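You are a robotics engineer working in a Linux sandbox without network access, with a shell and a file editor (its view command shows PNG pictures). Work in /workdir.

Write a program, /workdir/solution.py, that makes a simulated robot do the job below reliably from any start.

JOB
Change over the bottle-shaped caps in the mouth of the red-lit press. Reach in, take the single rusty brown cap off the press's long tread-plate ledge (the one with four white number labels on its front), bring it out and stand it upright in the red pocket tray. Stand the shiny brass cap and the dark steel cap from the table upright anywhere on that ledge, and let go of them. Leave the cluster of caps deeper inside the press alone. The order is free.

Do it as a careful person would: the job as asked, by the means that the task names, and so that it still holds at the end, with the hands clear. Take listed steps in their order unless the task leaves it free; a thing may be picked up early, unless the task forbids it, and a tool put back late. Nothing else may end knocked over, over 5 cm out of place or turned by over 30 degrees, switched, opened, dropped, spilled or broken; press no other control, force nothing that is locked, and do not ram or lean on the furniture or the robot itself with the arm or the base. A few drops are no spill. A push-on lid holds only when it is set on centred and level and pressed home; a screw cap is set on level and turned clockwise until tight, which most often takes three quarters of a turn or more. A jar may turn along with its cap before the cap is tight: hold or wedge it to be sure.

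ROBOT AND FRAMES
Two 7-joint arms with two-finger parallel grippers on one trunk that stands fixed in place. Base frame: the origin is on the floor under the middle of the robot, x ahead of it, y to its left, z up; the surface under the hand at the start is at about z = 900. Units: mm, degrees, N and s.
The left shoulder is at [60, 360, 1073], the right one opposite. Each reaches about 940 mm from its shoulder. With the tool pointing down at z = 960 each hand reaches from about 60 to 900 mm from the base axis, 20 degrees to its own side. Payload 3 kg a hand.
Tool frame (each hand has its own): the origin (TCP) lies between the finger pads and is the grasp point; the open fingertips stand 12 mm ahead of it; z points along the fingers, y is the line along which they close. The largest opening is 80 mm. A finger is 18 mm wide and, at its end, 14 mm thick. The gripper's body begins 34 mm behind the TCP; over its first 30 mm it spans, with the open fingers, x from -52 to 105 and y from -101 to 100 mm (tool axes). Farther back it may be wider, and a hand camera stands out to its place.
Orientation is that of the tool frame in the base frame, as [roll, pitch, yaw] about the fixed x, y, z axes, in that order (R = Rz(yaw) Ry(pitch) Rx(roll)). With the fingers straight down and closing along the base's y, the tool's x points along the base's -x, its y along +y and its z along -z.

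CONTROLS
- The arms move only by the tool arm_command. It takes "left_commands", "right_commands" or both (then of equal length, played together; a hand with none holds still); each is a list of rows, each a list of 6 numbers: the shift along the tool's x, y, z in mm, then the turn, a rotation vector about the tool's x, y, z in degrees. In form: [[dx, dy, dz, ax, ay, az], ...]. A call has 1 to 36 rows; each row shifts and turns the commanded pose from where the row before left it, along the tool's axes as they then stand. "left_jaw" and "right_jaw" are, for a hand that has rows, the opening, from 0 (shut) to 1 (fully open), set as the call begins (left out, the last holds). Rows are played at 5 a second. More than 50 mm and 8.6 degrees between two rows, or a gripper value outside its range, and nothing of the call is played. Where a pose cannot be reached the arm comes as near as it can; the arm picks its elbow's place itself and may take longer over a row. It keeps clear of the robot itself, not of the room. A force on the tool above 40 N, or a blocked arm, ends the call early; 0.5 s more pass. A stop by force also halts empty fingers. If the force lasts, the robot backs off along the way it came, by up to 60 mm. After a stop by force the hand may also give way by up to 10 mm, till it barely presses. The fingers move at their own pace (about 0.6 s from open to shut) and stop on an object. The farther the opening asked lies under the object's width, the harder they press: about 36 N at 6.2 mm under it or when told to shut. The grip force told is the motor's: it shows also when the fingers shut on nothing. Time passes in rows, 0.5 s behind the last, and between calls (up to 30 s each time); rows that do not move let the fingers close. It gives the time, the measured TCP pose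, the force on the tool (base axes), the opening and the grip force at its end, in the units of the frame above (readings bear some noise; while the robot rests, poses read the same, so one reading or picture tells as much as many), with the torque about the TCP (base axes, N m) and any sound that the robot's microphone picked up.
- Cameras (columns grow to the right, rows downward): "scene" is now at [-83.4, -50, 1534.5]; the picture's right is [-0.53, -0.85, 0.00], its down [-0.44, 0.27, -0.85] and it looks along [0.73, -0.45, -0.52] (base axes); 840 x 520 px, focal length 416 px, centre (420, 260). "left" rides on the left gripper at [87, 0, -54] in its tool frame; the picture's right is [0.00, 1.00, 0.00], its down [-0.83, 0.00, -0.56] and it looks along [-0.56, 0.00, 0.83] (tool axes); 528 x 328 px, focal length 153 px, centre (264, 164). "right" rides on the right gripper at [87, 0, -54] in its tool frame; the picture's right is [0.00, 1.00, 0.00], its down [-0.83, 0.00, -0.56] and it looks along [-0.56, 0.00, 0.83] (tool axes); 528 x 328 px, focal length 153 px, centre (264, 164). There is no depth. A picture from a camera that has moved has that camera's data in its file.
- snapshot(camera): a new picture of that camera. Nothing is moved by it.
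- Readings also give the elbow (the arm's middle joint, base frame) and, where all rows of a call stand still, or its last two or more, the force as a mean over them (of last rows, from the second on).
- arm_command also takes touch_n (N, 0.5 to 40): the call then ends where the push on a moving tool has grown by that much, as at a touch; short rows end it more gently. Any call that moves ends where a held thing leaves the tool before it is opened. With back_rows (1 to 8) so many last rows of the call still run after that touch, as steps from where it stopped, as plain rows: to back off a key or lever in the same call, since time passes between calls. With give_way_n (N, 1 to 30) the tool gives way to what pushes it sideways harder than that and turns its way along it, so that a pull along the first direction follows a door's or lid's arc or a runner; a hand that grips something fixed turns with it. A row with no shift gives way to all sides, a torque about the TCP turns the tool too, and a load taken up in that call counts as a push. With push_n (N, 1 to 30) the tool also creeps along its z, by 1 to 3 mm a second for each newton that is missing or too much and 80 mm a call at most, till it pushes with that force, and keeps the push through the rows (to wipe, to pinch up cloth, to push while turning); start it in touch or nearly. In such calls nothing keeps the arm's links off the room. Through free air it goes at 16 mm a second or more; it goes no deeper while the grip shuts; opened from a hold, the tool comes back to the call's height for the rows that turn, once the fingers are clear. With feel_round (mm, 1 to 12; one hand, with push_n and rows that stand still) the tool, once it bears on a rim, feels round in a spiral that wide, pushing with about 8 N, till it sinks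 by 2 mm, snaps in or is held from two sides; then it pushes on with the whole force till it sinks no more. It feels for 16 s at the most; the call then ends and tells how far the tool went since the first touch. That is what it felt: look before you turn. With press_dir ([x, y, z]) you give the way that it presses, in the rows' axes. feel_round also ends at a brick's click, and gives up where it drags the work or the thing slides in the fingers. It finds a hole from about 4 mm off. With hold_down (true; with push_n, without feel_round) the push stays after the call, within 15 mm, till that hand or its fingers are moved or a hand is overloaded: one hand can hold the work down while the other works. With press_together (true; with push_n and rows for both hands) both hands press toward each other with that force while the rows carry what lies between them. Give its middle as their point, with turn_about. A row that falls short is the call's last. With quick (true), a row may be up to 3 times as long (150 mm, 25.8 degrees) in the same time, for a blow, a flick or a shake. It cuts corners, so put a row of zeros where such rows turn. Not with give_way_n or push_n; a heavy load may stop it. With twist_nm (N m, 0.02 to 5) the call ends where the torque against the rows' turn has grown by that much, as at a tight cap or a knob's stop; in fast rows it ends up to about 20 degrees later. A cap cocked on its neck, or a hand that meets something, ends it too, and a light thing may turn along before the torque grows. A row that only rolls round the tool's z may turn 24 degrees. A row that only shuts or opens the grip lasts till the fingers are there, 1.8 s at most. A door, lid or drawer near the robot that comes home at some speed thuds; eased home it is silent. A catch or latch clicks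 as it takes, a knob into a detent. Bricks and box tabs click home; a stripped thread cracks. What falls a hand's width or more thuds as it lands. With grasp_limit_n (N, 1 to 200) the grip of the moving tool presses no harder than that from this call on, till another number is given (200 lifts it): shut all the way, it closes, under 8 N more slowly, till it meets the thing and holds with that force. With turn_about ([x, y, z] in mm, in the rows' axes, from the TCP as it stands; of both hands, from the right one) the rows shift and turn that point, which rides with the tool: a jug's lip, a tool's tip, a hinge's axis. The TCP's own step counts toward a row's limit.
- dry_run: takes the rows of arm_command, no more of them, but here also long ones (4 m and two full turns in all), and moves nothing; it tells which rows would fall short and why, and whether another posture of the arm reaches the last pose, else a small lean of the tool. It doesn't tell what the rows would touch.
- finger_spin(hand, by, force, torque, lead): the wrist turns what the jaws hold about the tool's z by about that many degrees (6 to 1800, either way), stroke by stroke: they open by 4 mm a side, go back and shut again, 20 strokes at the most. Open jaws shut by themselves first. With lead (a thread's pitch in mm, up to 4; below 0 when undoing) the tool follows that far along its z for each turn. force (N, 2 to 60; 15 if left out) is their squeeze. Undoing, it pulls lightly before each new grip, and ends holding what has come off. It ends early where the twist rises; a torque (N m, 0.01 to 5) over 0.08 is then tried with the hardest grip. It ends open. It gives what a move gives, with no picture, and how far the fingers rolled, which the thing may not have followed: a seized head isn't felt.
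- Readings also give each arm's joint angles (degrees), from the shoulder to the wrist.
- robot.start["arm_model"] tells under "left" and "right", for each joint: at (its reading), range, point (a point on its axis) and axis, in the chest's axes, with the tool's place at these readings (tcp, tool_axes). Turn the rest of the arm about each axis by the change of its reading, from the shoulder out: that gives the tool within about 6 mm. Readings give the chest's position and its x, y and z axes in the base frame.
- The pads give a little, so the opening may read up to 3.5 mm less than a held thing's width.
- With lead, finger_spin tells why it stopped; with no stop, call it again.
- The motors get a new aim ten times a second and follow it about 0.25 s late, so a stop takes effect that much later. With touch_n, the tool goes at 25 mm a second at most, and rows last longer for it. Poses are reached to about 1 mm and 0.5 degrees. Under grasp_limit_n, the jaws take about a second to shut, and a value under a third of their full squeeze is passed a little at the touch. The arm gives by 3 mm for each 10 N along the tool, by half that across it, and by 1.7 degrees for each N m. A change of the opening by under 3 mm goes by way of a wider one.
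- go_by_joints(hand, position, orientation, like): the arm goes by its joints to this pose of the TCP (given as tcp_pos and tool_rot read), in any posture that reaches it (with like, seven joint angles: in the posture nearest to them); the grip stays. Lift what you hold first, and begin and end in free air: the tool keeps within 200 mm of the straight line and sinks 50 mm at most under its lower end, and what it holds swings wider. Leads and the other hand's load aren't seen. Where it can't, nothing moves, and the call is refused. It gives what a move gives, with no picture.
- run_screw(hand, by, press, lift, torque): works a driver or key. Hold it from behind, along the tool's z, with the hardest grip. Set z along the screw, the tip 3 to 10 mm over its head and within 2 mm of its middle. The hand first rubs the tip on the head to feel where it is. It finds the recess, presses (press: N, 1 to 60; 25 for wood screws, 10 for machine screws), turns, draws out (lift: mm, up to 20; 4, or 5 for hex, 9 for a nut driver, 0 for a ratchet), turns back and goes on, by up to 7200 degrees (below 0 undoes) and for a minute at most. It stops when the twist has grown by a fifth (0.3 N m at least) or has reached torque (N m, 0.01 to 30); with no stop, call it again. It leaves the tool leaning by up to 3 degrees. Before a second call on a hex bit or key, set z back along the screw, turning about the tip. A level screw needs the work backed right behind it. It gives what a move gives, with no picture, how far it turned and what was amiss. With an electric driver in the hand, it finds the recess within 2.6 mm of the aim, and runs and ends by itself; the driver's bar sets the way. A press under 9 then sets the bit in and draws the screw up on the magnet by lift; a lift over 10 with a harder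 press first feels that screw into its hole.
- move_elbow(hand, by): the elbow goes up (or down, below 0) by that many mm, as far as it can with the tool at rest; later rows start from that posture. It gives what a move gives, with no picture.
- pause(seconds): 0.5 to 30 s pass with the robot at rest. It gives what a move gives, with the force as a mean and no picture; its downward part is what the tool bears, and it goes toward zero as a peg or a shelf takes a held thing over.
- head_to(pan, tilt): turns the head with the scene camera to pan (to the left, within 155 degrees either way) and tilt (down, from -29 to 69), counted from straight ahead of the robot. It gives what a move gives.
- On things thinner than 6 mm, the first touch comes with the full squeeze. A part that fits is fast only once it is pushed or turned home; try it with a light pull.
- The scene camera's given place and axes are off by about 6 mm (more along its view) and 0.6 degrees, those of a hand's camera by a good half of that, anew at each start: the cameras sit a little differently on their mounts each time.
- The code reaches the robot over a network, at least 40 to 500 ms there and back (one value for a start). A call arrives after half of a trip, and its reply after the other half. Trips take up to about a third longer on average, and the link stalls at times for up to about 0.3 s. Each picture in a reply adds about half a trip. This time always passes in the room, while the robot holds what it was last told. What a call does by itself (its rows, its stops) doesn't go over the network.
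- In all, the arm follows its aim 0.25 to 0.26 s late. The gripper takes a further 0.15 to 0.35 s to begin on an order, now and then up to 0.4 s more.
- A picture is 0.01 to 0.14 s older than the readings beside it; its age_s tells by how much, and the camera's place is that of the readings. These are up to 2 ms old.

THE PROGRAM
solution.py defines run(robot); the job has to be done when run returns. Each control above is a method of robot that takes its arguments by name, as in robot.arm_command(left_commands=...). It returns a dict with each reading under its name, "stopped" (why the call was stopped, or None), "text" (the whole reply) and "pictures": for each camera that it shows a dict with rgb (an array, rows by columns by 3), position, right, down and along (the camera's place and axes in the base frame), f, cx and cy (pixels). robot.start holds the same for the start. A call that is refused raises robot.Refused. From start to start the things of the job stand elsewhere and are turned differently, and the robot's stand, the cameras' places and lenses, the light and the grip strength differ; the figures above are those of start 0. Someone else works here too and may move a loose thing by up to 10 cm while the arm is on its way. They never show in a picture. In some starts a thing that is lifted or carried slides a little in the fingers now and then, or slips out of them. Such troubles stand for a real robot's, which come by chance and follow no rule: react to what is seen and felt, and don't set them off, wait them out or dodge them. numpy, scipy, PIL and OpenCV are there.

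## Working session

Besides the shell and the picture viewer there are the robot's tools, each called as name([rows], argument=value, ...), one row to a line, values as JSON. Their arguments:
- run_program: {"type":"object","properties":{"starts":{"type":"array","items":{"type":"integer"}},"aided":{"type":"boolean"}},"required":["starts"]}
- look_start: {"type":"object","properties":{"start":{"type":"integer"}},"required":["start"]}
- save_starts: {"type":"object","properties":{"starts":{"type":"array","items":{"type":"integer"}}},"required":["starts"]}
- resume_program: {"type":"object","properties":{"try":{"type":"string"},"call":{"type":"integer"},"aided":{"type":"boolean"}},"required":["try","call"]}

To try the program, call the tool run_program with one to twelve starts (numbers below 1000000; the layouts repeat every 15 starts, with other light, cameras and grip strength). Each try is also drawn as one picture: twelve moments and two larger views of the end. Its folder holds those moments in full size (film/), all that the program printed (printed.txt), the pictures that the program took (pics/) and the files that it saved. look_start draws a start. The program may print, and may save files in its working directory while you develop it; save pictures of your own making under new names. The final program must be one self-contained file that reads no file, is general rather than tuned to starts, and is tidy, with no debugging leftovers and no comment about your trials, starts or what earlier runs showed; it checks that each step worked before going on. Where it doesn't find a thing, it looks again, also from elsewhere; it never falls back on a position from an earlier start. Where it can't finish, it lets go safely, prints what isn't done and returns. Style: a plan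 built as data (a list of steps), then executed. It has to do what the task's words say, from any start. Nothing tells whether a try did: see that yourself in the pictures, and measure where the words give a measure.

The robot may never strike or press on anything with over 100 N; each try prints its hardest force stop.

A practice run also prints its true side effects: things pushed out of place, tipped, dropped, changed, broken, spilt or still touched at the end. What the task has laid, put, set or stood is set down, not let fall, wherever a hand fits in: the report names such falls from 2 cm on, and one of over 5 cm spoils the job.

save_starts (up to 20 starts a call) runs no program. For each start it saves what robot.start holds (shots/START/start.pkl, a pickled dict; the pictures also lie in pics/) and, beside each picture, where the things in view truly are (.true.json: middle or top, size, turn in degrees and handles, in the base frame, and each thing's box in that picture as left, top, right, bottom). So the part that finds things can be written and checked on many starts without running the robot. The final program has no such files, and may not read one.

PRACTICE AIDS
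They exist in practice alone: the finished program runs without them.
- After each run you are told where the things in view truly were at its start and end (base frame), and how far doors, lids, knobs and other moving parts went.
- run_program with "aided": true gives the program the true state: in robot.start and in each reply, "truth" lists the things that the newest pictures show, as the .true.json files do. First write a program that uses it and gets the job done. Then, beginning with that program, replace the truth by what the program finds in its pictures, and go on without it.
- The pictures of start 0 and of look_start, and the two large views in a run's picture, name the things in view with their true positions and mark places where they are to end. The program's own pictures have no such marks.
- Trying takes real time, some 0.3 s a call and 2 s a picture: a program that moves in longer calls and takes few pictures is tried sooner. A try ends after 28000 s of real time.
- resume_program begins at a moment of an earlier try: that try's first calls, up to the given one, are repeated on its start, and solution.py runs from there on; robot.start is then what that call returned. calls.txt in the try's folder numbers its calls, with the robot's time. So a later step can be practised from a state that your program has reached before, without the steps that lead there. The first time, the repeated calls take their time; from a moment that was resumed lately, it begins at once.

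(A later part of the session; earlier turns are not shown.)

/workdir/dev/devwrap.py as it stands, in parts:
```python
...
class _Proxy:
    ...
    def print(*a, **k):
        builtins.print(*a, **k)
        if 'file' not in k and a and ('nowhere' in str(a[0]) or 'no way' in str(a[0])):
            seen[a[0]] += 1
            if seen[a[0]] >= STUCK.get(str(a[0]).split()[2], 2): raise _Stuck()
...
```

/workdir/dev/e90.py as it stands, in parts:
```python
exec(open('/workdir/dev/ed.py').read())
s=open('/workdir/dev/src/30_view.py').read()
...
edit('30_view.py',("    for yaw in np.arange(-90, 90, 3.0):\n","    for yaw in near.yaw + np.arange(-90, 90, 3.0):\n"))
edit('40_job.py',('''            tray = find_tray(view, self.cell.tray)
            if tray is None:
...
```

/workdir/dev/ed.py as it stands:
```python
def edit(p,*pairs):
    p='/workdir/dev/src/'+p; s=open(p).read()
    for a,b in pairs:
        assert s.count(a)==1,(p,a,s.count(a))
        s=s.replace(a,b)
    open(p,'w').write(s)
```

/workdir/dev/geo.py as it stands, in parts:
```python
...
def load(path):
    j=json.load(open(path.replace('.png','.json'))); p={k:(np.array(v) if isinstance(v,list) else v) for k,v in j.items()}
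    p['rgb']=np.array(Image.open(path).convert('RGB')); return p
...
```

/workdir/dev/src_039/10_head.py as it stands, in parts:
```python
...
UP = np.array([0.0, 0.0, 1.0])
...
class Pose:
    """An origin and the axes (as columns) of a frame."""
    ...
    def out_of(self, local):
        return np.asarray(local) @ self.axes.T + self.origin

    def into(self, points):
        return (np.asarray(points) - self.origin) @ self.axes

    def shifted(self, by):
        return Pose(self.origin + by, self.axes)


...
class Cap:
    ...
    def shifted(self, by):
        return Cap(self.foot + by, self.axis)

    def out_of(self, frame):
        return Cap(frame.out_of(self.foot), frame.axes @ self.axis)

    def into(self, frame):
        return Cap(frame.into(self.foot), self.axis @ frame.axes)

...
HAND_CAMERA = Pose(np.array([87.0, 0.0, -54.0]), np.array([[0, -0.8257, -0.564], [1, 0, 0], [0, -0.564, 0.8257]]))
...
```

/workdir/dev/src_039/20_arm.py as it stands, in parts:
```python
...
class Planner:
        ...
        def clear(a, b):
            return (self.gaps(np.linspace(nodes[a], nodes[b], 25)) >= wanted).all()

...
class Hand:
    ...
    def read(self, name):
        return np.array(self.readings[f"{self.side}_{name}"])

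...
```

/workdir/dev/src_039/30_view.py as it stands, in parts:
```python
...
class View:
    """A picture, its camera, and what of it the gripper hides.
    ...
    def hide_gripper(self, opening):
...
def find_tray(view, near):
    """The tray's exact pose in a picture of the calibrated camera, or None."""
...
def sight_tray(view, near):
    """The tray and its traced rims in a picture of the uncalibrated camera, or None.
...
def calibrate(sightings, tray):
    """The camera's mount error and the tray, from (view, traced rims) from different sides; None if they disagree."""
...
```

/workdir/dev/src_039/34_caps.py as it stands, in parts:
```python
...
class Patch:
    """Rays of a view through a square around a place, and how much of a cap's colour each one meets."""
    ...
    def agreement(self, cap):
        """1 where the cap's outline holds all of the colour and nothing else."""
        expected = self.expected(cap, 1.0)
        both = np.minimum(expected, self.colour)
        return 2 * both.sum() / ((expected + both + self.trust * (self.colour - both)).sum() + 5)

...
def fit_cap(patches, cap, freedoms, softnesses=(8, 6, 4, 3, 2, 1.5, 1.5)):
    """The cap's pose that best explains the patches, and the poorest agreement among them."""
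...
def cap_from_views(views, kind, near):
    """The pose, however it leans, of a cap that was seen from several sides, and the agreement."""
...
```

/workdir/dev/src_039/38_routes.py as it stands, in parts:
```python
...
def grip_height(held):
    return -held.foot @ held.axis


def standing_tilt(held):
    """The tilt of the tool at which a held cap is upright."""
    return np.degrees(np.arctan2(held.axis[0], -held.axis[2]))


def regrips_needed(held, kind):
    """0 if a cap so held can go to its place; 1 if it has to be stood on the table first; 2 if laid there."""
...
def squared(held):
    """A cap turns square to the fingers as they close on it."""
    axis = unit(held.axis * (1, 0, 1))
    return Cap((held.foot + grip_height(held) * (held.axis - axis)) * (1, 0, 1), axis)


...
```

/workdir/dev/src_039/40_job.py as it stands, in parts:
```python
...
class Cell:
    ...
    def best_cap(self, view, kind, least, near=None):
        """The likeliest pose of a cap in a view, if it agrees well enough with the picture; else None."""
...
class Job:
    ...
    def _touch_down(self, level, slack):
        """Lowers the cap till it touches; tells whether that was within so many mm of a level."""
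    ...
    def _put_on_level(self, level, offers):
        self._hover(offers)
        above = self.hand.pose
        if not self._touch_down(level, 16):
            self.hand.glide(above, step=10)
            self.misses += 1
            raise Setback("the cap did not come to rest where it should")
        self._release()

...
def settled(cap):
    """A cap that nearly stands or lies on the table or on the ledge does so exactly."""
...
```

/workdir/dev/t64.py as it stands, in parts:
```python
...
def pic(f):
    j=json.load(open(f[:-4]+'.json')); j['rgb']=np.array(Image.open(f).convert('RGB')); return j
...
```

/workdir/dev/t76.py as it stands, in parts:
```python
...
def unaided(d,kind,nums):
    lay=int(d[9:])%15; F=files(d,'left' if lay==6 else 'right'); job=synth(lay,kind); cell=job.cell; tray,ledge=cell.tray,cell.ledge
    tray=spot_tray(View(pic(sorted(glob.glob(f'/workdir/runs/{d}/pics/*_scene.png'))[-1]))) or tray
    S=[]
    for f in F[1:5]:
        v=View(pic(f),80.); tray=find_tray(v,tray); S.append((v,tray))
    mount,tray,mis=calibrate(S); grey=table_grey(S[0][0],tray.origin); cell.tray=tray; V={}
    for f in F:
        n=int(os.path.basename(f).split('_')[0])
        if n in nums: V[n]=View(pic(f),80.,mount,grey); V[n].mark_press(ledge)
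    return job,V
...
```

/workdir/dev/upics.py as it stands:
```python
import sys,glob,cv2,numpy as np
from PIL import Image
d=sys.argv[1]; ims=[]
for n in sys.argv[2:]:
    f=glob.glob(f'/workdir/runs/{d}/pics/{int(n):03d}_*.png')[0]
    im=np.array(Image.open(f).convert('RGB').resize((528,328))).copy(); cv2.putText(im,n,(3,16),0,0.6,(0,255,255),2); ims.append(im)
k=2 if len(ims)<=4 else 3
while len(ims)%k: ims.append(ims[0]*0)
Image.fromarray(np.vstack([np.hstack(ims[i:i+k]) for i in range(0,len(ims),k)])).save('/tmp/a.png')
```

View /workdir/runs/039_start452/film.png

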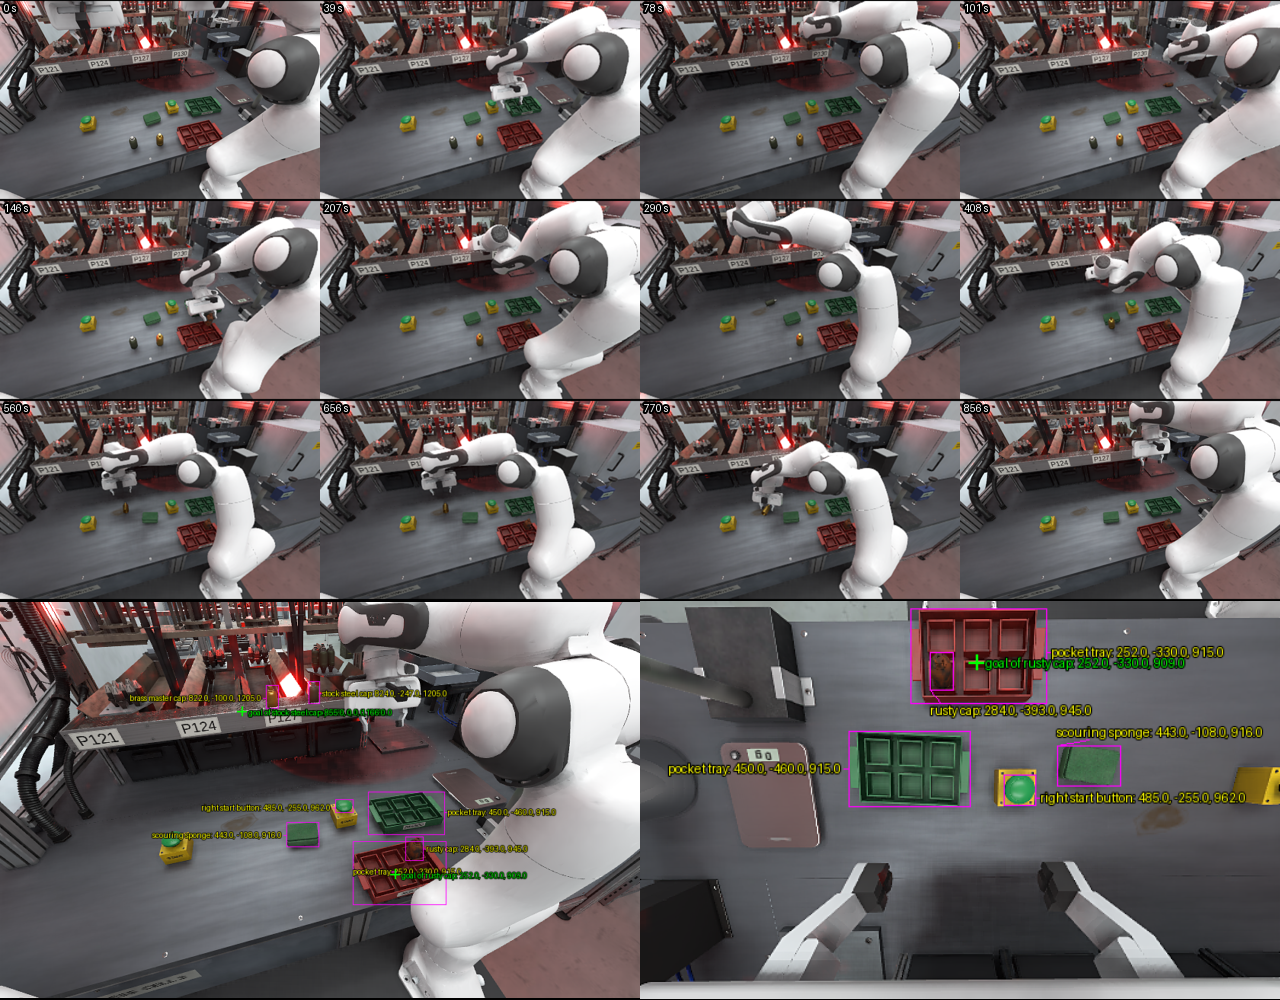

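run_program(starts=[460,461,462,463,464,465,466,467,468,469,470,471])

```text
start 460: the program ran to its end; ended at 1476 s after 659 calls; force stops 0; side effects: none; picture: runs/040_start460/film.png
truly, at the start (base frame, mm): rusty cap middle [835.0, -330.0, 1205.0], turned -90.0 degrees; pocket tray middle [279.0, -330.0, 915.0], turned -90.0 degrees; brass master cap middle [267.0, -120.0, 939.0], turned -131.0 degrees; tread plate ledge top [855.0, 0.0, 1166.0], turned -90.0 degrees; stock steel cap middle [311.0, 36.0, 939.0], turned 28.0 degrees; right start button middle [485.0, -255.0, 962.0], slid to -0.0 (shut 0.0, open 4.0)
truly, at the end (base frame, mm): rusty cap middle [311.0, -393.0, 945.0], turned 130.0 degrees; pocket tray middle [279.0, -330.0, 915.0], turned -90.0 degrees; brass master cap middle [826.0, -99.0, 1205.0], turned 123.0 degrees; tread plate ledge top [855.0, 0.0, 1166.0], turned -90.0 degrees; stock steel cap middle [826.0, -250.0, 1205.0], turned 175.0 degrees; right start button middle [485.0, -255.0, 962.0], slid to -0.0 (shut 0.0, open 4.0); pocket tray middle [470.0, -459.0, 915.0], turned -90.0 degrees; scouring sponge middle [473.0, -97.0, 916.0]
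truly, parts that move: right start button slides from 0 (shut) to 4 (open) mm: -0 at the start, -0 to -0 on the way, -0 at the end; right pin carriage slides from 0 (shut) to 485 (open) mm: 215 at the start, 215 to 215 on the way, 215 at the end; parts scale tare button slides from 0 (shut) to 2 (open) mm: -0 at the start, -0 to -0 on the way, -0 at the end; left start button slides from 0 (shut) to 4 (open) mm: -0 at the start, -0 to -0 on the way, -0 at the end
stand the rusty cap in the tray: the fingers are empty
stand the rusty cap in the tray: the fingers met something beside the cap
stand the rusty cap in the tray: the fingers are empty
stand the rusty cap in the tray: the fingers are empty
stand the rusty cap in the tray: the fingers are empty
stand the steel cap on the ledge: stopped in row 7 (right hand): the held thing left the tool; the commanded pose is now the measured one
stand the steel cap on the ledge: the fingers are empty
stand the steel cap on the ledge: the fingers are empty
stand the steel cap on the ledge: the fingers are empty
stand the steel cap on the ledge: the fingers are empty
stand the steel cap on the ledge: the fingers are empty
stand the steel cap on the ledge: the fingers are empty
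stand the steel cap on the ledge: the fingers are empty
stand the steel cap on the ledge: the fingers are empty
stand the steel cap on the ledge: the arm fell short of its aim
stand the brass cap on the ledge: the fingers are empty
stand the brass cap on the ledge: the fingers are empty
stand the brass cap on the ledge: the fingers are empty
stand the brass cap on the ledge: the fingers are empty
All three caps stand in their places.

start 461: the program ran to its end; ended at 379 s after 195 calls; force stops 0; side effects: none; picture: runs/040_start461/film.png
truly, at the start (base frame, mm): rusty cap middle [912.0, -269.0, 1205.0], turned 46.0 degrees; pocket tray middle [282.0, -280.0, 915.0], turned -90.0 degrees; brass master cap middle [278.0, -72.0, 939.0], turned -82.0 degrees; tread plate ledge top [905.0, 50.0, 1166.0], turned -90.0 degrees; stock steel cap middle [302.0, 102.0, 939.0], turned 37.0 degrees
truly, at the end (base frame, mm): rusty cap middle [313.0, -343.0, 945.0], turned -126.0 degrees; pocket tray middle [282.0, -280.0, 915.0], turned -90.0 degrees; brass master cap middle [875.0, -226.0, 1205.0], turned -37.0 degrees; tread plate ledge top [905.0, 50.0, 1166.0], turned -90.0 degrees; stock steel cap middle [873.0, -74.0, 1205.0], turned -15.0 degrees; right start button middle [535.0, -205.0, 962.0], slid to -0.0 (shut 0.0, open 4.0); pocket tray middle [480.0, -410.0, 915.0], turned -93.0 degrees; gauge plunger middle [295.0, -690.0, 1152.0], slid to -0.0 (shut 0.0, open 32.0); scouring sponge middle [462.0, -60.0, 916.0]
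truly, parts that move: gauge plunger slides from 0 (shut) to 32 (open) mm: -0 at the start, -0 to -0 on the way, -0 at the end; right start button slides from 0 (shut) to 4 (open) mm: -0 at the start, -0 to -0 on the way, -0 at the end; right pin carriage slides from 0 (shut) to 485 (open) mm: 215 at the start, 215 to 215 on the way, 215 at the end; right press ram slides from 0 (shut) to 92 (open) mm: 0.1 at the start, 0.1 to 0.1 on the way, 0.1 at the end; left start button slides from 0 (shut) to 4 (open) mm: -0 at the start, -0 to -0 on the way, -0 at the end
stand the rusty cap in the tray: the fingers are empty
stand the steel cap on the ledge: the fingers are empty
stand the brass cap on the ledge: the fingers are empty
stand the brass cap on the ledge: the fingers are empty
All three caps stand in their places.

start 462: the program ran to its end; ended at 375 s after 175 calls; force stops 0; side effects: none; picture: runs/040_start462/film.png
truly, at the start (base frame, mm): rusty cap middle [879.0, -421.0, 1205.0], turned -102.0 degrees; pocket tray middle [377.0, -430.0, 915.0], turned -90.0 degrees; brass master cap middle [347.0, -255.0, 939.0], turned -112.0 degrees; tread plate ledge top [855.0, -100.0, 1166.0], turned -90.0 degrees; stock steel cap middle [406.0, -75.0, 939.0], turned 64.0 degrees; left start button middle [485.0, 155.0, 962.0], slid to -0.0 (shut 0.0, open 4.0)
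truly, at the end (base frame, mm): rusty cap middle [346.0, -493.0, 945.0], turned 96.0 degrees; pocket tray middle [377.0, -430.0, 915.0], turned -90.0 degrees; brass master cap middle [821.0, -51.0, 1205.0], turned 89.0 degrees; tread plate ledge top [855.0, -100.0, 1166.0], turned -90.0 degrees; stock steel cap middle [827.0, -349.0, 1205.0], turned 98.0 degrees; right start button middle [485.0, -355.0, 962.0], slid to -0.0 (shut 0.0, open 4.0); scouring sponge middle [557.0, -210.0, 916.0]; pocket tray middle [575.0, -560.0, 915.0], turned -93.0 degrees
truly, parts that move: left start button slides from 0 (shut) to 4 (open) mm: -0 at the start, -0 to -0 on the way, -0 at the end; right start button slides from 0 (shut) to 4 (open) mm: -0 at the start, -0 to -0 on the way, -0 at the end; parts scale tare button slides from 0 (shut) to 2 (open) mm: -0 at the start, -0 to -0 on the way, -0 at the end; right pin carriage slides from 0 (shut) to 485 (open) mm: 215 at the start, 215 to 215 on the way, 215 at the end; right press ram slides from 0 (shut) to 92 (open) mm: 0.1 at the start, 0.1 to 0.1 on the way, 0.1 at the end; left pin carriage slides from 0 (shut) to 485 (open) mm: 0 at the start, 0 to 0 on the way, 0 at the end
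stand the brass cap on the ledge: the fingers are empty
stand the brass cap on the ledge: the fingers are empty
All three caps stand in their places.

start 463: the program ran to its end; ended at 190 s after 103 calls; force stops 0; side effects: none; picture: runs/040_start463/film.png
truly, at the start (base frame, mm): rusty cap middle [867.0, -273.0, 1205.0], turned -105.0 degrees; pocket tray middle [325.0, -280.0, 915.0], turned -90.0 degrees; brass master cap middle [289.0, -107.0, 939.0], turned 159.0 degrees; tread plate ledge top [905.0, 50.0, 1166.0], turned -90.0 degrees; stock steel cap middle [335.0, 203.0, 939.0], turned -154.0 degrees; gauge plunger middle [295.0, -690.0, 1152.0], slid to -0.0 (shut 0.0, open 32.0)
truly, at the end (base frame, mm): rusty cap middle [357.0, -344.0, 945.0], turned 89.0 degrees; pocket tray middle [325.0, -280.0, 915.0], turned -90.0 degrees; brass master cap middle [878.0, -49.0, 1205.0], turned -121.0 degrees; tread plate ledge top [905.0, 50.0, 1166.0], turned -90.0 degrees; stock steel cap middle [876.0, -201.0, 1205.0], turned -153.0 degrees; right start button middle [535.0, -205.0, 962.0], slid to -0.0 (shut 0.0, open 4.0); pocket tray middle [523.0, -410.0, 915.0], turned -93.0 degrees; gauge plunger middle [295.0, -690.0, 1152.0], slid to -0.0 (shut 0.0, open 32.0); scouring sponge middle [505.0, -60.0, 916.0]
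truly, parts that move: gauge plunger slides from 0 (shut) to 32 (open) mm: -0 at the start, -0 to -0 on the way, -0 at the end; right start button slides from 0 (shut) to 4 (open) mm: -0 at the start, -0 to -0 on the way, -0 at the end; parts scale tare button slides from 0 (shut) to 2 (open) mm: -0 at the start, -0 to -0 on the way, -0 at the end; right pin carriage slides from 0 (shut) to 485 (open) mm: 215 at the start, 215 to 215 on the way, 215 at the end; left start button slides from 0 (shut) to 4 (open) mm: -0 at the start, -0 to -0 on the way, -0 at the end; inner right press ram slides from 0 (shut) to 92 (open) mm: 0.1 at the start, 0.1 to 0.1 on the way, 0.1 at the end
All three caps stand in their places.

start 464: the program ran to its end; ended at 327 s after 195 calls; force stops 0; side effects: none; picture: runs/040_start464/film.png
truly, at the start (base frame, mm): rusty cap middle [875.0, -361.0, 1205.0], turned 91.0 degrees; pocket tray middle [369.0, -380.0, 915.0], turned -90.0 degrees; brass master cap middle [368.0, -216.0, 939.0], turned -4.0 degrees; tread plate ledge top [855.0, -50.0, 1166.0], turned -90.0 degrees; stock steel cap middle [385.0, -87.0, 939.0], turned 51.0 degrees; left start button middle [485.0, 205.0, 962.0], slid to -0.0 (shut 0.0, open 4.0)
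truly, at the end (base frame, mm): rusty cap middle [337.0, -443.0, 945.0], turned -83.0 degrees; pocket tray middle [369.0, -380.0, 915.0], turned -90.0 degrees; brass master cap middle [826.0, -150.0, 1205.0], turned 74.0 degrees; tread plate ledge top [855.0, -50.0, 1166.0], turned -90.0 degrees; stock steel cap middle [826.0, -301.0, 1205.0], turned 73.0 degrees; right start button middle [485.0, -305.0, 962.0], slid to -0.0 (shut 0.0, open 4.0); pocket tray middle [567.0, -510.0, 915.0], turned -93.0 degrees; scouring sponge middle [549.0, -160.0, 916.0]
truly, parts that move: left start button slides from 0 (shut) to 4 (open) mm: -0 at the start, -0 to -0 on the way, -0 at the end; right start button slides from 0 (shut) to 4 (open) mm: -0 at the start, -0 to -0 on the way, -0 at the end; parts scale tare button slides from 0 (shut) to 2 (open) mm: -0 at the start, -0 to -0 on the way, -0 at the end; right pin carriage slides from 0 (shut) to 485 (open) mm: 215 at the start, 215 to 215 on the way, 215 at the end
stand the rusty cap in the tray: the fingers are empty
stand the rusty cap in the tray: the fingers are empty
stand the rusty cap in the tray: stopped in row 8 (right hand): the held thing left the tool; the commanded pose is now the measured one
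stand the rusty cap in the tray: the fingers are empty
stand the steel cap on the ledge: the fingers are empty
All three caps stand in their places.

start 465: the program ran to its end; ended at 201 s after 102 calls; force stops 0; side effects: none; picture: runs/040_start465/film.png
truly, at the start (base frame, mm): rusty cap middle [953.0, -471.0, 1205.0], turned -89.0 degrees; pocket tray middle [415.0, -480.0, 915.0], turned -90.0 degrees; brass master cap middle [376.0, -324.0, 939.0], turned 42.0 degrees; tread plate ledge top [905.0, -150.0, 1166.0], turned -90.0 degrees; stock steel cap middle [418.0, -185.0, 939.0], turned 136.0 degrees
truly, at the end (base frame, mm): rusty cap middle [384.0, -544.0, 945.0], turned 117.0 degrees; pocket tray middle [415.0, -480.0, 915.0], turned -90.0 degrees; brass master cap middle [877.0, -201.0, 1205.0], turned 144.0 degrees; tread plate ledge top [905.0, -150.0, 1166.0], turned -90.0 degrees; stock steel cap middle [876.0, -351.0, 1205.0], turned -164.0 degrees; right start button middle [535.0, -405.0, 962.0], slid to -0.0 (shut 0.0, open 4.0); scouring sponge middle [595.0, -260.0, 916.0]; pocket tray middle [613.0, -610.0, 915.0], turned -93.0 degrees
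truly, parts that move: right start button slides from 0 (shut) to 4 (open) mm: -0 at the start, -0 to -0 on the way, -0 at the end; gauge plunger slides from 0 (shut) to 32 (open) mm: -0 at the start, -0 to -0 on the way, -0 at the end; parts scale tare button slides from 0 (shut) to 2 (open) mm: -0 at the start, -0 to -0 on the way, -0 at the end; right pin carriage slides from 0 (shut) to 485 (open) mm: 215 at the start, 215 to 215 on the way, 215 at the end; right press ram slides from 0 (shut) to 92 (open) mm: 0.1 at the start, 0.1 to 0.1 on the way, 0.1 at the end; left start button slides from 0 (shut) to 4 (open) mm: -0 at the start, -0 to -0 on the way, -0 at the end
All three caps stand in their places.

start 466: the program ran to its end; ended at 608 s after 313 calls; force stops 0; side effects: none; picture: runs/040_start466/film.png
truly, at the start (base frame, mm): rusty cap middle [892.0, -364.0, 1205.0], turned -46.0 degrees; pocket tray middle [317.0, -380.0, 915.0], turned -90.0 degrees; brass master cap middle [322.0, -202.0, 939.0], turned 148.0 degrees; tread plate ledge top [905.0, -50.0, 1166.0], turned -90.0 degrees; stock steel cap middle [347.0, 22.0, 939.0], turned 49.0 degrees; right start button middle [535.0, -305.0, 962.0], slid to -0.0 (shut 0.0, open 4.0)
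truly, at the end (base frame, mm): rusty cap middle [350.0, -444.0, 945.0], turned 51.0 degrees; pocket tray middle [317.0, -380.0, 915.0], turned -90.0 degrees; brass master cap middle [877.0, -150.0, 1205.0], turned -121.0 degrees; tread plate ledge top [905.0, -50.0, 1166.0], turned -90.0 degrees; stock steel cap middle [875.0, -299.0, 1205.0], turned 72.0 degrees; right start button middle [535.0, -305.0, 962.0], slid to -0.0 (shut 0.0, open 4.0); pocket tray middle [515.0, -510.0, 915.0], turned -93.0 degrees; scouring sponge middle [497.0, -160.0, 916.0]
truly, parts that move: right start button slides from 0 (shut) to 4 (open) mm: -0 at the start, -0 to -0 on the way, -0 at the end; parts scale tare button slides from 0 (shut) to 2 (open) mm: -0 at the start, -0 to -0 on the way, -0 at the end; right pin carriage slides from 0 (shut) to 485 (open) mm: 215 at the start, 215 to 215 on the way, 215 at the end; left start button slides from 0 (shut) to 4 (open) mm: -0 at the start, -0 to -0 on the way, -0 at the end; inner right press ram slides from 0 (shut) to 92 (open) mm: 0.1 at the start, 0.1 to 0.1 on the way, 0.1 at the end
stand the rusty cap in the tray: the fingers are empty
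stand the rusty cap in the tray: the fingers are empty
stand the rusty cap in the tray: the fingers are empty
stand the rusty cap in the tray: the cap did not come to rest where it should
stand the rusty cap in the tray: the cap did not come to rest where it should
stand the rusty cap in the tray: the cap did not come to rest where it should
stand the rusty cap in the tray: the cap did not come to rest where it should
stand the rusty cap in the tray: the cap did not come to rest where it should
check the rusty cap: the fingers are empty
All three caps stand in their places.

start 467: the program ran to its end; ended at 191 s after 111 calls; force stops 0; side effects: none; picture: runs/040_start467/film.png
truly, at the start (base frame, mm): rusty cap middle [817.0, -343.0, 1205.0], turned -140.0 degrees; pocket tray middle [252.0, -330.0, 915.0], turned -90.0 degrees; brass master cap middle [268.0, -116.0, 939.0], turned 3.0 degrees; tread plate ledge top [855.0, 0.0, 1166.0], turned -90.0 degrees; stock steel cap middle [288.0, 16.0, 939.0], turned 164.0 degrees; right start button middle [485.0, -255.0, 962.0], slid to -0.0 (shut 0.0, open 4.0)
truly, at the end (base frame, mm): rusty cap middle [284.0, -394.0, 945.0], turned 6.0 degrees; pocket tray middle [252.0, -330.0, 915.0], turned -90.0 degrees; brass master cap middle [826.0, -99.0, 1205.0], turned 72.0 degrees; tread plate ledge top [855.0, 0.0, 1166.0], turned -90.0 degrees; stock steel cap middle [827.0, -249.0, 1205.0], turned 174.0 degrees; right start button middle [485.0, -255.0, 962.0], slid to -0.0 (shut 0.0, open 4.0); pocket tray middle [450.0, -460.0, 915.0], turned -93.0 degrees; scouring sponge middle [432.0, -110.0, 916.0]
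truly, parts that move: right start button slides from 0 (shut) to 4 (open) mm: -0 at the start, -0 to -0 on the way, -0 at the end; parts scale tare button slides from 0 (shut) to 2 (open) mm: -0 at the start, -0 to -0 on the way, -0 at the end; right pin carriage slides from 0 (shut) to 485 (open) mm: 215 at the start, 215 to 215 on the way, 215 at the end; left start button slides from 0 (shut) to 4 (open) mm: -0 at the start, -0 to -0 on the way, -0 at the end
All three caps stand in their places.

start 468: the program ran to its end; ended at 210 s after 102 calls; force stops 0; side effects: none; picture: runs/040_start468/film.png
truly, at the start (base frame, mm): rusty cap middle [880.0, -410.0, 1205.0], turned -14.0 degrees; pocket tray middle [346.0, -430.0, 915.0], turned -90.0 degrees; brass master cap middle [311.0, -165.0, 939.0], turned -63.0 degrees; tread plate ledge top [855.0, -100.0, 1166.0], turned -90.0 degrees; stock steel cap middle [354.0, -22.0, 939.0], turned -49.0 degrees
truly, at the end (base frame, mm): rusty cap middle [379.0, -493.0, 945.0], turned -152.0 degrees; pocket tray middle [346.0, -430.0, 915.0], turned -90.0 degrees; brass master cap middle [828.0, -199.0, 1205.0], turned -2.0 degrees; tread plate ledge top [855.0, -100.0, 1166.0], turned -90.0 degrees; stock steel cap middle [825.0, -349.0, 1205.0], turned -37.0 degrees; right start button middle [485.0, -355.0, 962.0], slid to -0.0 (shut 0.0, open 4.0); scouring sponge middle [526.0, -210.0, 916.0]; pocket tray middle [544.0, -560.0, 915.0], turned -93.0 degrees
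truly, parts that move: right start button slides from 0 (shut) to 4 (open) mm: -0 at the start, -0 to -0 on the way, -0 at the end; gauge plunger slides from 0 (shut) to 32 (open) mm: -0 at the start, -0 to -0 on the way, -0 at the end; parts scale tare button slides from 0 (shut) to 2 (open) mm: -0 at the start, -0 to -0 on the way, -0 at the end; right pin carriage slides from 0 (shut) to 485 (open) mm: 215 at the start, 215 to 215 on the way, 215 at the end; right press ram slides from 0 (shut) to 92 (open) mm: 0.1 at the start, 0.1 to 0.1 on the way, 0.1 at the end; left start button slides from 0 (shut) to 4 (open) mm: -0 at the start, -0 to -0 on the way, -0 at the end; inner right press ram slides from 0 (shut) to 92 (open) mm: 0.1 at the start, 0.1 to 0.1 on the way, 0.1 at the end
All three caps stand in their places.

start 469: the program ran to its end; ended at 213 s after 103 calls; force stops 0; side effects: none; picture: runs/040_start469/film.png
truly, at the start (base frame, mm): rusty cap middle [895.0, -418.0, 1205.0], turned -116.0 degrees; pocket tray middle [287.0, -430.0, 915.0], turned -90.0 degrees; brass master cap middle [283.0, -273.0, 939.0], turned -45.0 degrees; tread plate ledge top [855.0, -100.0, 1166.0], turned -90.0 degrees; stock steel cap middle [320.0, -11.0, 939.0], turned -152.0 degrees
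truly, at the end (base frame, mm): rusty cap middle [320.0, -491.0, 945.0], turned 87.0 degrees; pocket tray middle [287.0, -430.0, 915.0], turned -90.0 degrees; brass master cap middle [823.0, -201.0, 1205.0], turned 56.0 degrees; tread plate ledge top [855.0, -100.0, 1166.0], turned -90.0 degrees; stock steel cap middle [826.0, -349.0, 1205.0], turned -137.0 degrees; right start button middle [485.0, -355.0, 962.0], slid to -0.0 (shut 0.0, open 4.0); scouring sponge middle [467.0, -210.0, 916.0]; pocket tray middle [485.0, -560.0, 915.0], turned -93.0 degrees
truly, parts that move: right start button slides from 0 (shut) to 4 (open) mm: -0 at the start, -0 to -0 on the way, -0 at the end; parts scale tare button slides from 0 (shut) to 2 (open) mm: -0 at the start, -0 to -0 on the way, -0 at the end; right pin carriage slides from 0 (shut) to 485 (open) mm: 215 at the start, 215 to 215 on the way, 215 at the end; right press ram slides from 0 (shut) to 92 (open) mm: 0.1 at the start, 0.1 to 0.1 on the way, 0.1 at the end; left start button slides from 0 (shut) to 4 (open) mm: -0 at the start, -0 to -0 on the way, -0 at the end
All three caps stand in their places.

start 470: the program ran to its end; ended at 228 s after 105 calls; force stops 0; side effects: none; picture: runs/040_start470/film.png
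truly, at the start (base frame, mm): rusty cap middle [829.0, -411.0, 1205.0], turned 97.0 degrees; pocket tray middle [363.0, -430.0, 915.0], turned -90.0 degrees; brass master cap middle [365.0, -223.0, 939.0], turned 78.0 degrees; tread plate ledge top [855.0, -100.0, 1166.0], turned -90.0 degrees; stock steel cap middle [388.0, -112.0, 939.0], turned 34.0 degrees
truly, at the end (base frame, mm): rusty cap middle [395.0, -494.0, 945.0], turned -19.0 degrees; pocket tray middle [363.0, -430.0, 915.0], turned -90.0 degrees; brass master cap middle [825.0, -175.0, 1205.0], turned 158.0 degrees; tread plate ledge top [855.0, -100.0, 1166.0], turned -90.0 degrees; stock steel cap middle [825.0, -351.0, 1205.0], turned 73.0 degrees; right start button middle [485.0, -355.0, 962.0], slid to -0.0 (shut 0.0, open 4.0); scouring sponge middle [543.0, -210.0, 916.0]; pocket tray middle [561.0, -560.0, 915.0], turned -93.0 degrees
truly, parts that move: right start button slides from 0 (shut) to 4 (open) mm: -0 at the start, -0 to -0 on the way, -0 at the end; gauge plunger slides from 0 (shut) to 32 (open) mm: -0 at the start, -0 to -0 on the way, -0 at the end; parts scale tare button slides from 0 (shut) to 2 (open) mm: -0 at the start, -0 to -0 on the way, -0 at the end; right pin carriage slides from 0 (shut) to 485 (open) mm: 215 at the start, 215 to 215 on the way, 215 at the end; left start button slides from 0 (shut) to 4 (open) mm: -0 at the start, -0 to -0 on the way, -0 at the end
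All three caps stand in their places.

start 471: the program ran to its end; ended at 211 s after 107 calls; force stops 0; side effects: none; picture: runs/040_start471/film.png
truly, at the start (base frame, mm): rusty cap middle [905.0, 313.0, 1205.0], turned -112.0 degrees; pocket tray middle [316.0, 320.0, 915.0], turned -90.0 degrees; brass master cap middle [298.0, 488.0, 939.0], turned 33.0 degrees; tread plate ledge top [905.0, 650.0, 1166.0], turned -90.0 degrees; stock steel cap middle [339.0, 584.0, 939.0], turned -177.0 degrees; gauge plunger middle [295.0, -90.0, 1152.0], slid to -0.0 (shut 0.0, open 32.0)
truly, at the end (base frame, mm): rusty cap middle [349.0, 257.0, 945.0], turned 58.0 degrees; pocket tray middle [316.0, 320.0, 915.0], turned -90.0 degrees; brass master cap middle [873.0, 551.0, 1205.0], turned 163.0 degrees; tread plate ledge top [905.0, 650.0, 1166.0], turned -90.0 degrees; stock steel cap middle [873.0, 402.0, 1205.0], turned -106.0 degrees; right start button middle [535.0, 395.0, 962.0], slid to -0.0 (shut 0.0, open 4.0); scouring sponge middle [496.0, 540.0, 916.0]; pocket tray middle [514.0, 190.0, 915.0], turned -93.0 degrees
truly, parts that move: gauge plunger slides from 0 (shut) to 32 (open) mm: -0 at the start, -0 to -0 on the way, -0 at the end; right start button slides from 0 (shut) to 4 (open) mm: -0 at the start, -0 to -0 on the way, -0 at the end; parts scale tare button slides from 0 (shut) to 2 (open) mm: -0 at the start, -0 to -0 on the way, -0 at the end; right pin carriage slides from 0 (shut) to 485 (open) mm: 215 at the start, 215 to 215 on the way, 215 at the end; left start button slides from 0 (shut) to 4 (open) mm: -0 at the start, -0 to -0 on the way, -0 at the end
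All three caps stand in their places.
```

```bash
cd /workdir/dev; ls ../runs/040_start466/pics/*.png | sed 's/.*\///; s/_right.png//' | tr '\n' ' '; echo; python - <<'E'
import glob,json,os
for f in sorted(glob.glob('/workdir/runs/040_start466/pics/*_right.json'))[7:48]:
    j=json.load(open(f)); print(os.path.basename(f)[:3],j['position'],[round(a,2) for a in j['along']],end=' | ')
E
```

```text
000_left.png 000 000_scene.png 006_scene.png 010 014 019 023 030 034 038 049 053 060 068 078 082 090 095 100 109 115 122 127 130 142 145 148 154 166 171 174 179 188 194 200 207 214 220 227 239 242 249 253 260 264 267 274 277 283 286 290 293 296 300 309 314 317 320 326 334 338 342 346 350 354 357 
038 [915.6, -372.1, 1311.2] [0.18, -0.06, -0.98] | 049 [816.3, -380.6, 1417.2] [0.05, -0.0, -1.0] | 053 [834.0, -336.1, 1381.7] [0.13, -0.0, -0.99] | 060 [836.1, -452.4, 1344.8] [0.23, 0.41, -0.88] | 068 [885.9, -328.6, 1371.9] [-0.03, 0.02, -1.0] | 078 [779.9, -346.0, 1121.7] [-0.03, 0.01, -1.0] | 082 [610.6, -7.3, 1144.5] [-0.05, -0.0, -1.0] | 090 [611.3, -5.2, 1127.7] [-0.13, -0.0, -0.99] | 095 [453.3, 57.1, 1140.8] [0.44, -0.16, -0.89] | 100 [754.4, -12.3, 1062.5] [-0.72, 0.03, -0.69] | 109 [754.6, -12.3, 1092.9] [-0.72, 0.03, -0.69] | 115 [643.7, -59.3, 1106.9] [-0.49, 0.49, -0.72] | 122 [643.3, -58.4, 1077.6] [-0.49, 0.48, -0.72] | 127 [589.1, 13.7, 1125.9] [-0.17, 0.1, -0.98] | 130 [530.2, 44.6, 1043.7] [-0.16, 0.1, -0.98] | 142 [530.8, 102.8, 1257.3] [0.14, -0.0, -0.99] | 145 [484.0, 56.5, 1127.8] [-0.13, -0.0, -0.99] | 148 [400.2, 141.3, 1079.7] [0.36, -0.3, -0.89] | 154 [435.8, 161.9, 1062.7] [0.38, -0.61, -0.69] | 166 [423.7, 184.4, 1230.1] [0.17, -0.03, -0.98] | 171 [471.9, 65.3, 1128.2] [-0.13, 0.0, -0.99] | 174 [388.6, 153.5, 1079.1] [0.36, -0.3, -0.88] | 179 [419.6, 112.5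, 1083.9] [0.48, -0.3, -0.83] | 188 [419.7, 111.7, 1083.8] [0.48, -0.29, -0.83] | 194 [714.1, -47.2, 1124.5] [-0.57, 0.0, -0.82] | 200 [713.9, -6.9, 1124.9] [-0.56, -0.0, -0.83] | 207 [714.0, -6.2, 1124.6] [-0.56, -0.0, -0.83] | 214 [714.2, -7.5, 1124.8] [-0.56, 0.0, -0.83] | 220 [714.3, -6.5, 1124.3] [-0.56, -0.0, -0.83] | 227 [714.5, -7.3, 1124.9] [-0.56, 0.0, -0.83] | 239 [308.7, 37.7, 1126.1] [0.17, -0.06, -0.98] | 242 [370.3, 12.4, 1043.9] [0.18, -0.06, -0.98] | 249 [449.6, 10.6, 1155.3] [0.18, -0.06, -0.98] | 253 [770.8, -298.9, 1155.0] [0.18, 0.0, -0.98] | 260 [824.9, -300.7, 1391.4] [0.19, 0.0, -0.98] | 264 [325.0, -154.6, 1125.8] [0.0, -0.18, -0.98] | 267 [322.6, -228.8, 1045.6] [-0.0, -0.19, -0.98] | 274 [425.4, -226.7, 1154.5] [0.0, -0.19, -0.98] | 277 [772.0, -149.3, 1155.0] [0.19, 0.0, -0.98] | 283 [828.4, -149.1, 1391.5] [0.19, 0.0, -0.98] | 286 [806.6, -151.0, 1402.7] [0.14, 0.0, -0.99] | 
```

```bash
cd /workdir/dev; python upics.py 040_start466 171 174 179 188 194 200 207 227 286; grep -n "" ../runs/040_start466/calls.txt | sed -n 150,215p | cut -d: -f2 | tr '\n' ';'
```

```text
150 298.1 s arm_command;151 300.4 s arm_command;152 302.0 s arm_command;153 303.1 s pause;154 303.2 s snapshot;155 307.9 s go_by_joints;156 310.5 s go_by_joints;157 313.1 s go_by_joints;158 314.2 s pause;159 314.3 s snapshot;160 316.3 s arm_command;161 320.5 s arm_command;162 322.3 s arm_command;163 325.4 s go_by_joints;164 326.5 s pause;165 326.6 s snapshot;166 328.6 s arm_command;167 332.9 s arm_command;168 334.7 s arm_command;169 337.7 s go_by_joints;170 338.9 s pause;171 338.9 s snapshot;172 341.0 s arm_command;173 345.2 s arm_command;174 347.0 s arm_command;175 349.8 s go_by_joints;176 350.9 s pause;177 351.0 s snapshot;178 353.1 s arm_command;179 357.4 s arm_command;180 359.2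 s arm_command;181 362.1 s go_by_joints;182 363.2 s pause;183 363.4 s snapshot;184 365.4 s arm_command;185 369.6 s arm_command;186 371.4 s arm_command;187 374.3 s go_by_joints;188 375.4 s pause;189 375.5 s snapshot;190 377.5 s arm_command;191 382.0 s arm_command;192 383.8 s arm_command;193 388.1 s arm_command;194 390.5 s arm_command;195 392.7 s arm_command;196 394.1 s arm_command;197 395.7 s arm_command;198 401.3 s go_by_joints;199 402.4 s pause;200 402.5 s snapshot;201 405.4 s arm_command;202 406.5 s pause;203 406.6 s snapshot;204 408.0 s arm_command;205 410.2 s arm_command;206 412.8 s arm_command;207 414.4 s arm_command;208 415.5 s pause;209 415.6 s snapshot;210 419.5 s go_by_joints;211 421.2 s go_by_joints;212 422.3 s pause;213 422.4 s snapshot;214 426.4 s arm_command;215 431.7 s arm_command;
```

View /tmp/a.png

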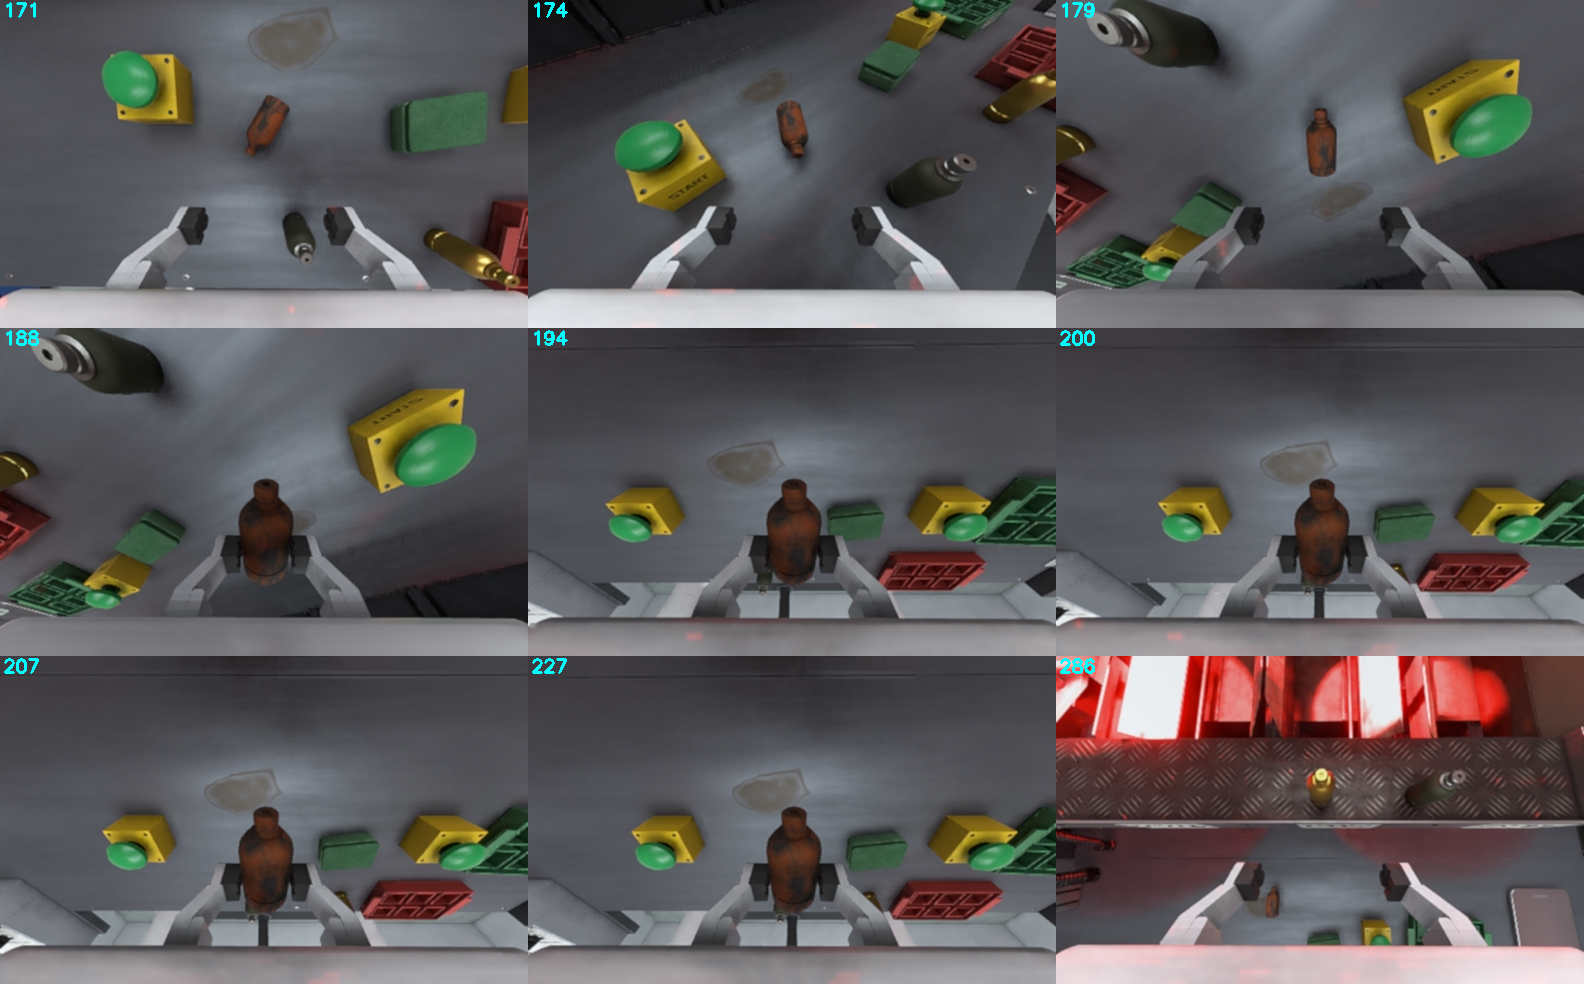

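```bash
cd /workdir/dev; python - <<'E'
s=open('t76.py').read()
s=s.replace("v=View(pic(f),80.); tray=find_tray(v,tray); S.append((v,tray))","v=View(pic(f),80.); tray,tr=sight_tray(v,tray); S.append((v,tr))").replace("mount,tray,mis=calibrate(S)","mount,tray=calibrate(S,tray)")
open('t76.py','w').write(s)
E
cat > t90.py <<'E'
exec(open('/workdir/dev/t76.py').read())
job,V=unaided('040_start466','rusty',(171,174,179,188,194,227))
def tool(v): return Pose(v.nominal.out_of(HAND_CAMERA.into(np.zeros(3))), v.nominal.axes @ HAND_CAMERA.axes.T)
near=job.cell.best_cap(V[171],'rusty',0.5); print('first',near.middle,near.axis)
cap,a=cap_from_views([V[171],V[174]],'rusty',near); cap=settled(cap); print('two views',cap.middle,cap.axis,a)
T=tool(V[179]); print('hover',T.origin,T.axes[:,0],T.axes[:,2]); g=T.shifted(100*T.axes[:,2]-10*UP); h=squared(cap.into(g)); print('grasp',g.origin,'held',h.foot,h.axis,standing_tilt(h),grip_height(h),regrips_needed(h,'rusty'))
for n in (188,194,227):
    v=V[n]; v.clear[:]=1; v.hide_gripper(35.); T=tool(v); c=h.out_of(T)
    P=[Patch(v,'rusty',c.middle,50,1.5)]
    fr=np.zeros((6,3)); fr[:3,0]=T.axes[:,0]; fr[:3,1]=T.axes[:,2]; fr[3:,2]=T.axes[:,1]
    f,a=fit_cap(P,c,fr,(8,6,6,4,4,3,3,2,2,1.5,1.5,1,1)); l=f.into(T); print(n,T.origin,T.axes[:,2],'model agr',P[0].agreement(c),'fit',l.foot,l.axis,standing_tilt(l),a)
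E
python t90.py; sed -n '/^class Hand/,/def rest/p' src/20_arm.py
```

```text
first [491.85  67.51 918.2 ] [-0.84  0.54  0.  ]
two views [491.91  67.52 918.2 ] [-0.85  0.53  0.  ] 0.8982373966628876
hover [ 493.43   66.49 1029.9 ] [-0.85  0.53  0.  ] [ 0.  0. -1.]
grasp [493.63  66.82 919.91] held [-37.17  -0.     1.71] [ 1. -0.  0.] 90.00179133280525 37.17117079118045 2
188 [ 493.64   66.1  1029.61] [-0.  0. -1.] model agr 0.6896256182612734 fit [-40.6    0.    19.75] [1.   0.   0.09] 95.0433158684448 0.8849227950623488
194 [ 627.04  -46.79 1070.62] [-0.  0. -1.] model agr 0.7166059098555363 fit [-39.79   0.    19.19] [1.   0.   0.08] 94.5735172313763 0.9178190106962697
227 [ 627.63   -7.09 1070.7 ] [ 0.  0. -1.] model agr 0.7249416090097477 fit [-40.16   0.    19.22] [ 0.99 -0.    0.1 ] 95.7797797994718 0.9285117243652224
class Hand:
    """One arm of the real robot: moves that are checked, and its latest readings."""
    STILL = [0.0] * 6

    def __init__(self, robot, side):
        self.robot, self.side = robot, side
        self.readings = robot.start
        self.arm = Arm(robot.start["arm_model"][side], np.array(robot.start["chest position"]))
        self.parking = Pose(PARKING * (1, np.sign(self.arm.shoulder[1]), 1), tilted(180, 0))
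        self.home = self.arm.shoulder * LEVEL + (370, 0, TABLE_Z)     # where on the table it works most easily
        self.lens = {}      # what is known of its camera
        self.gripping = False
        self.bumps = []     # obstacles that mark where it has met something unforeseen

    def read(self, name):
        return np.array(self.readings[f"{self.side}_{name}"])

    @property
    def pose(self):
        return Pose(self.read("tcp_pos"), Rotation.from_euler("xyz", self.read("tool_rot"), degrees=True).as_matrix())

    @property
    def joints(self):
        return np.radians(self.read("joint angles"))

    @property
    def width(self):
        return float(self.read("grip_width"))

    @property
    def holding(self):
        return self.gripping and self.width > GRIPPING + 1.5

    def take(self, readings):
        """Keeps new readings; tells whether the call was stopped."""
        self.readings = readings
        if self.gripping and not self.holding:
            raise Slip("the fingers are empty")
        return readings["stopped"] is not None

    def rest(self, seconds=0.5):
```

```bash
cd /workdir/dev; python - <<'E'
exec(open('/workdir/dev/ed.py').read())
edit('40_job.py',("""        if not self._touch_down(level, 16):
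""","""        if not self._touch_down(level, 28 if self.misses else 16):      # a miss suggests that the cap has slid
"""))
E
./build.sh && awk 'length>120' ../solution.py; rm -rf src_041; cp -r src src_041; cp ../solution.py solution_041.py; diff solution_039.py solution_041.py; grep -n -i "trial\|start [0-9]\|debug\|truth\|todo" ../solution.py; python - <<'E'
import ast,re
s=open('/workdir/solution.py').read(); t=ast.parse(s)
names=[n.name for n in ast.walk(t) if isinstance(n,(ast.FunctionDef,ast.ClassDef))]
names+=[x.id for n in t.body if isinstance(n,ast.Assign) for g in n.targets for x in ast.walk(g) if isinstance(x,ast.Name)]
names+=[a.asname or a.name for n in t.body if isinstance(n,(ast.Import,ast.ImportFrom)) for a in n.names]
print('unused:',[n for n in names if len(re.findall(r'\b'+n+r'\b',s))<2])
E
```

```text
1891 lines
1740c1740
<         if not self._touch_down(level, 16):
---
>         if not self._touch_down(level, 28 if self.misses else 16):      # a miss suggests that the cap has slid
774:    def errors(trial):
776:            view.remount(trial[:6])
777:        return np.concatenate([line_errors(view, nudged(tray, trial[6:]), traced) for view, traced in sightings])
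953:    def errors(trial, softness):
954:        return np.concatenate([patch.errors(trial, softness) for patch in patches])
unused: []
```

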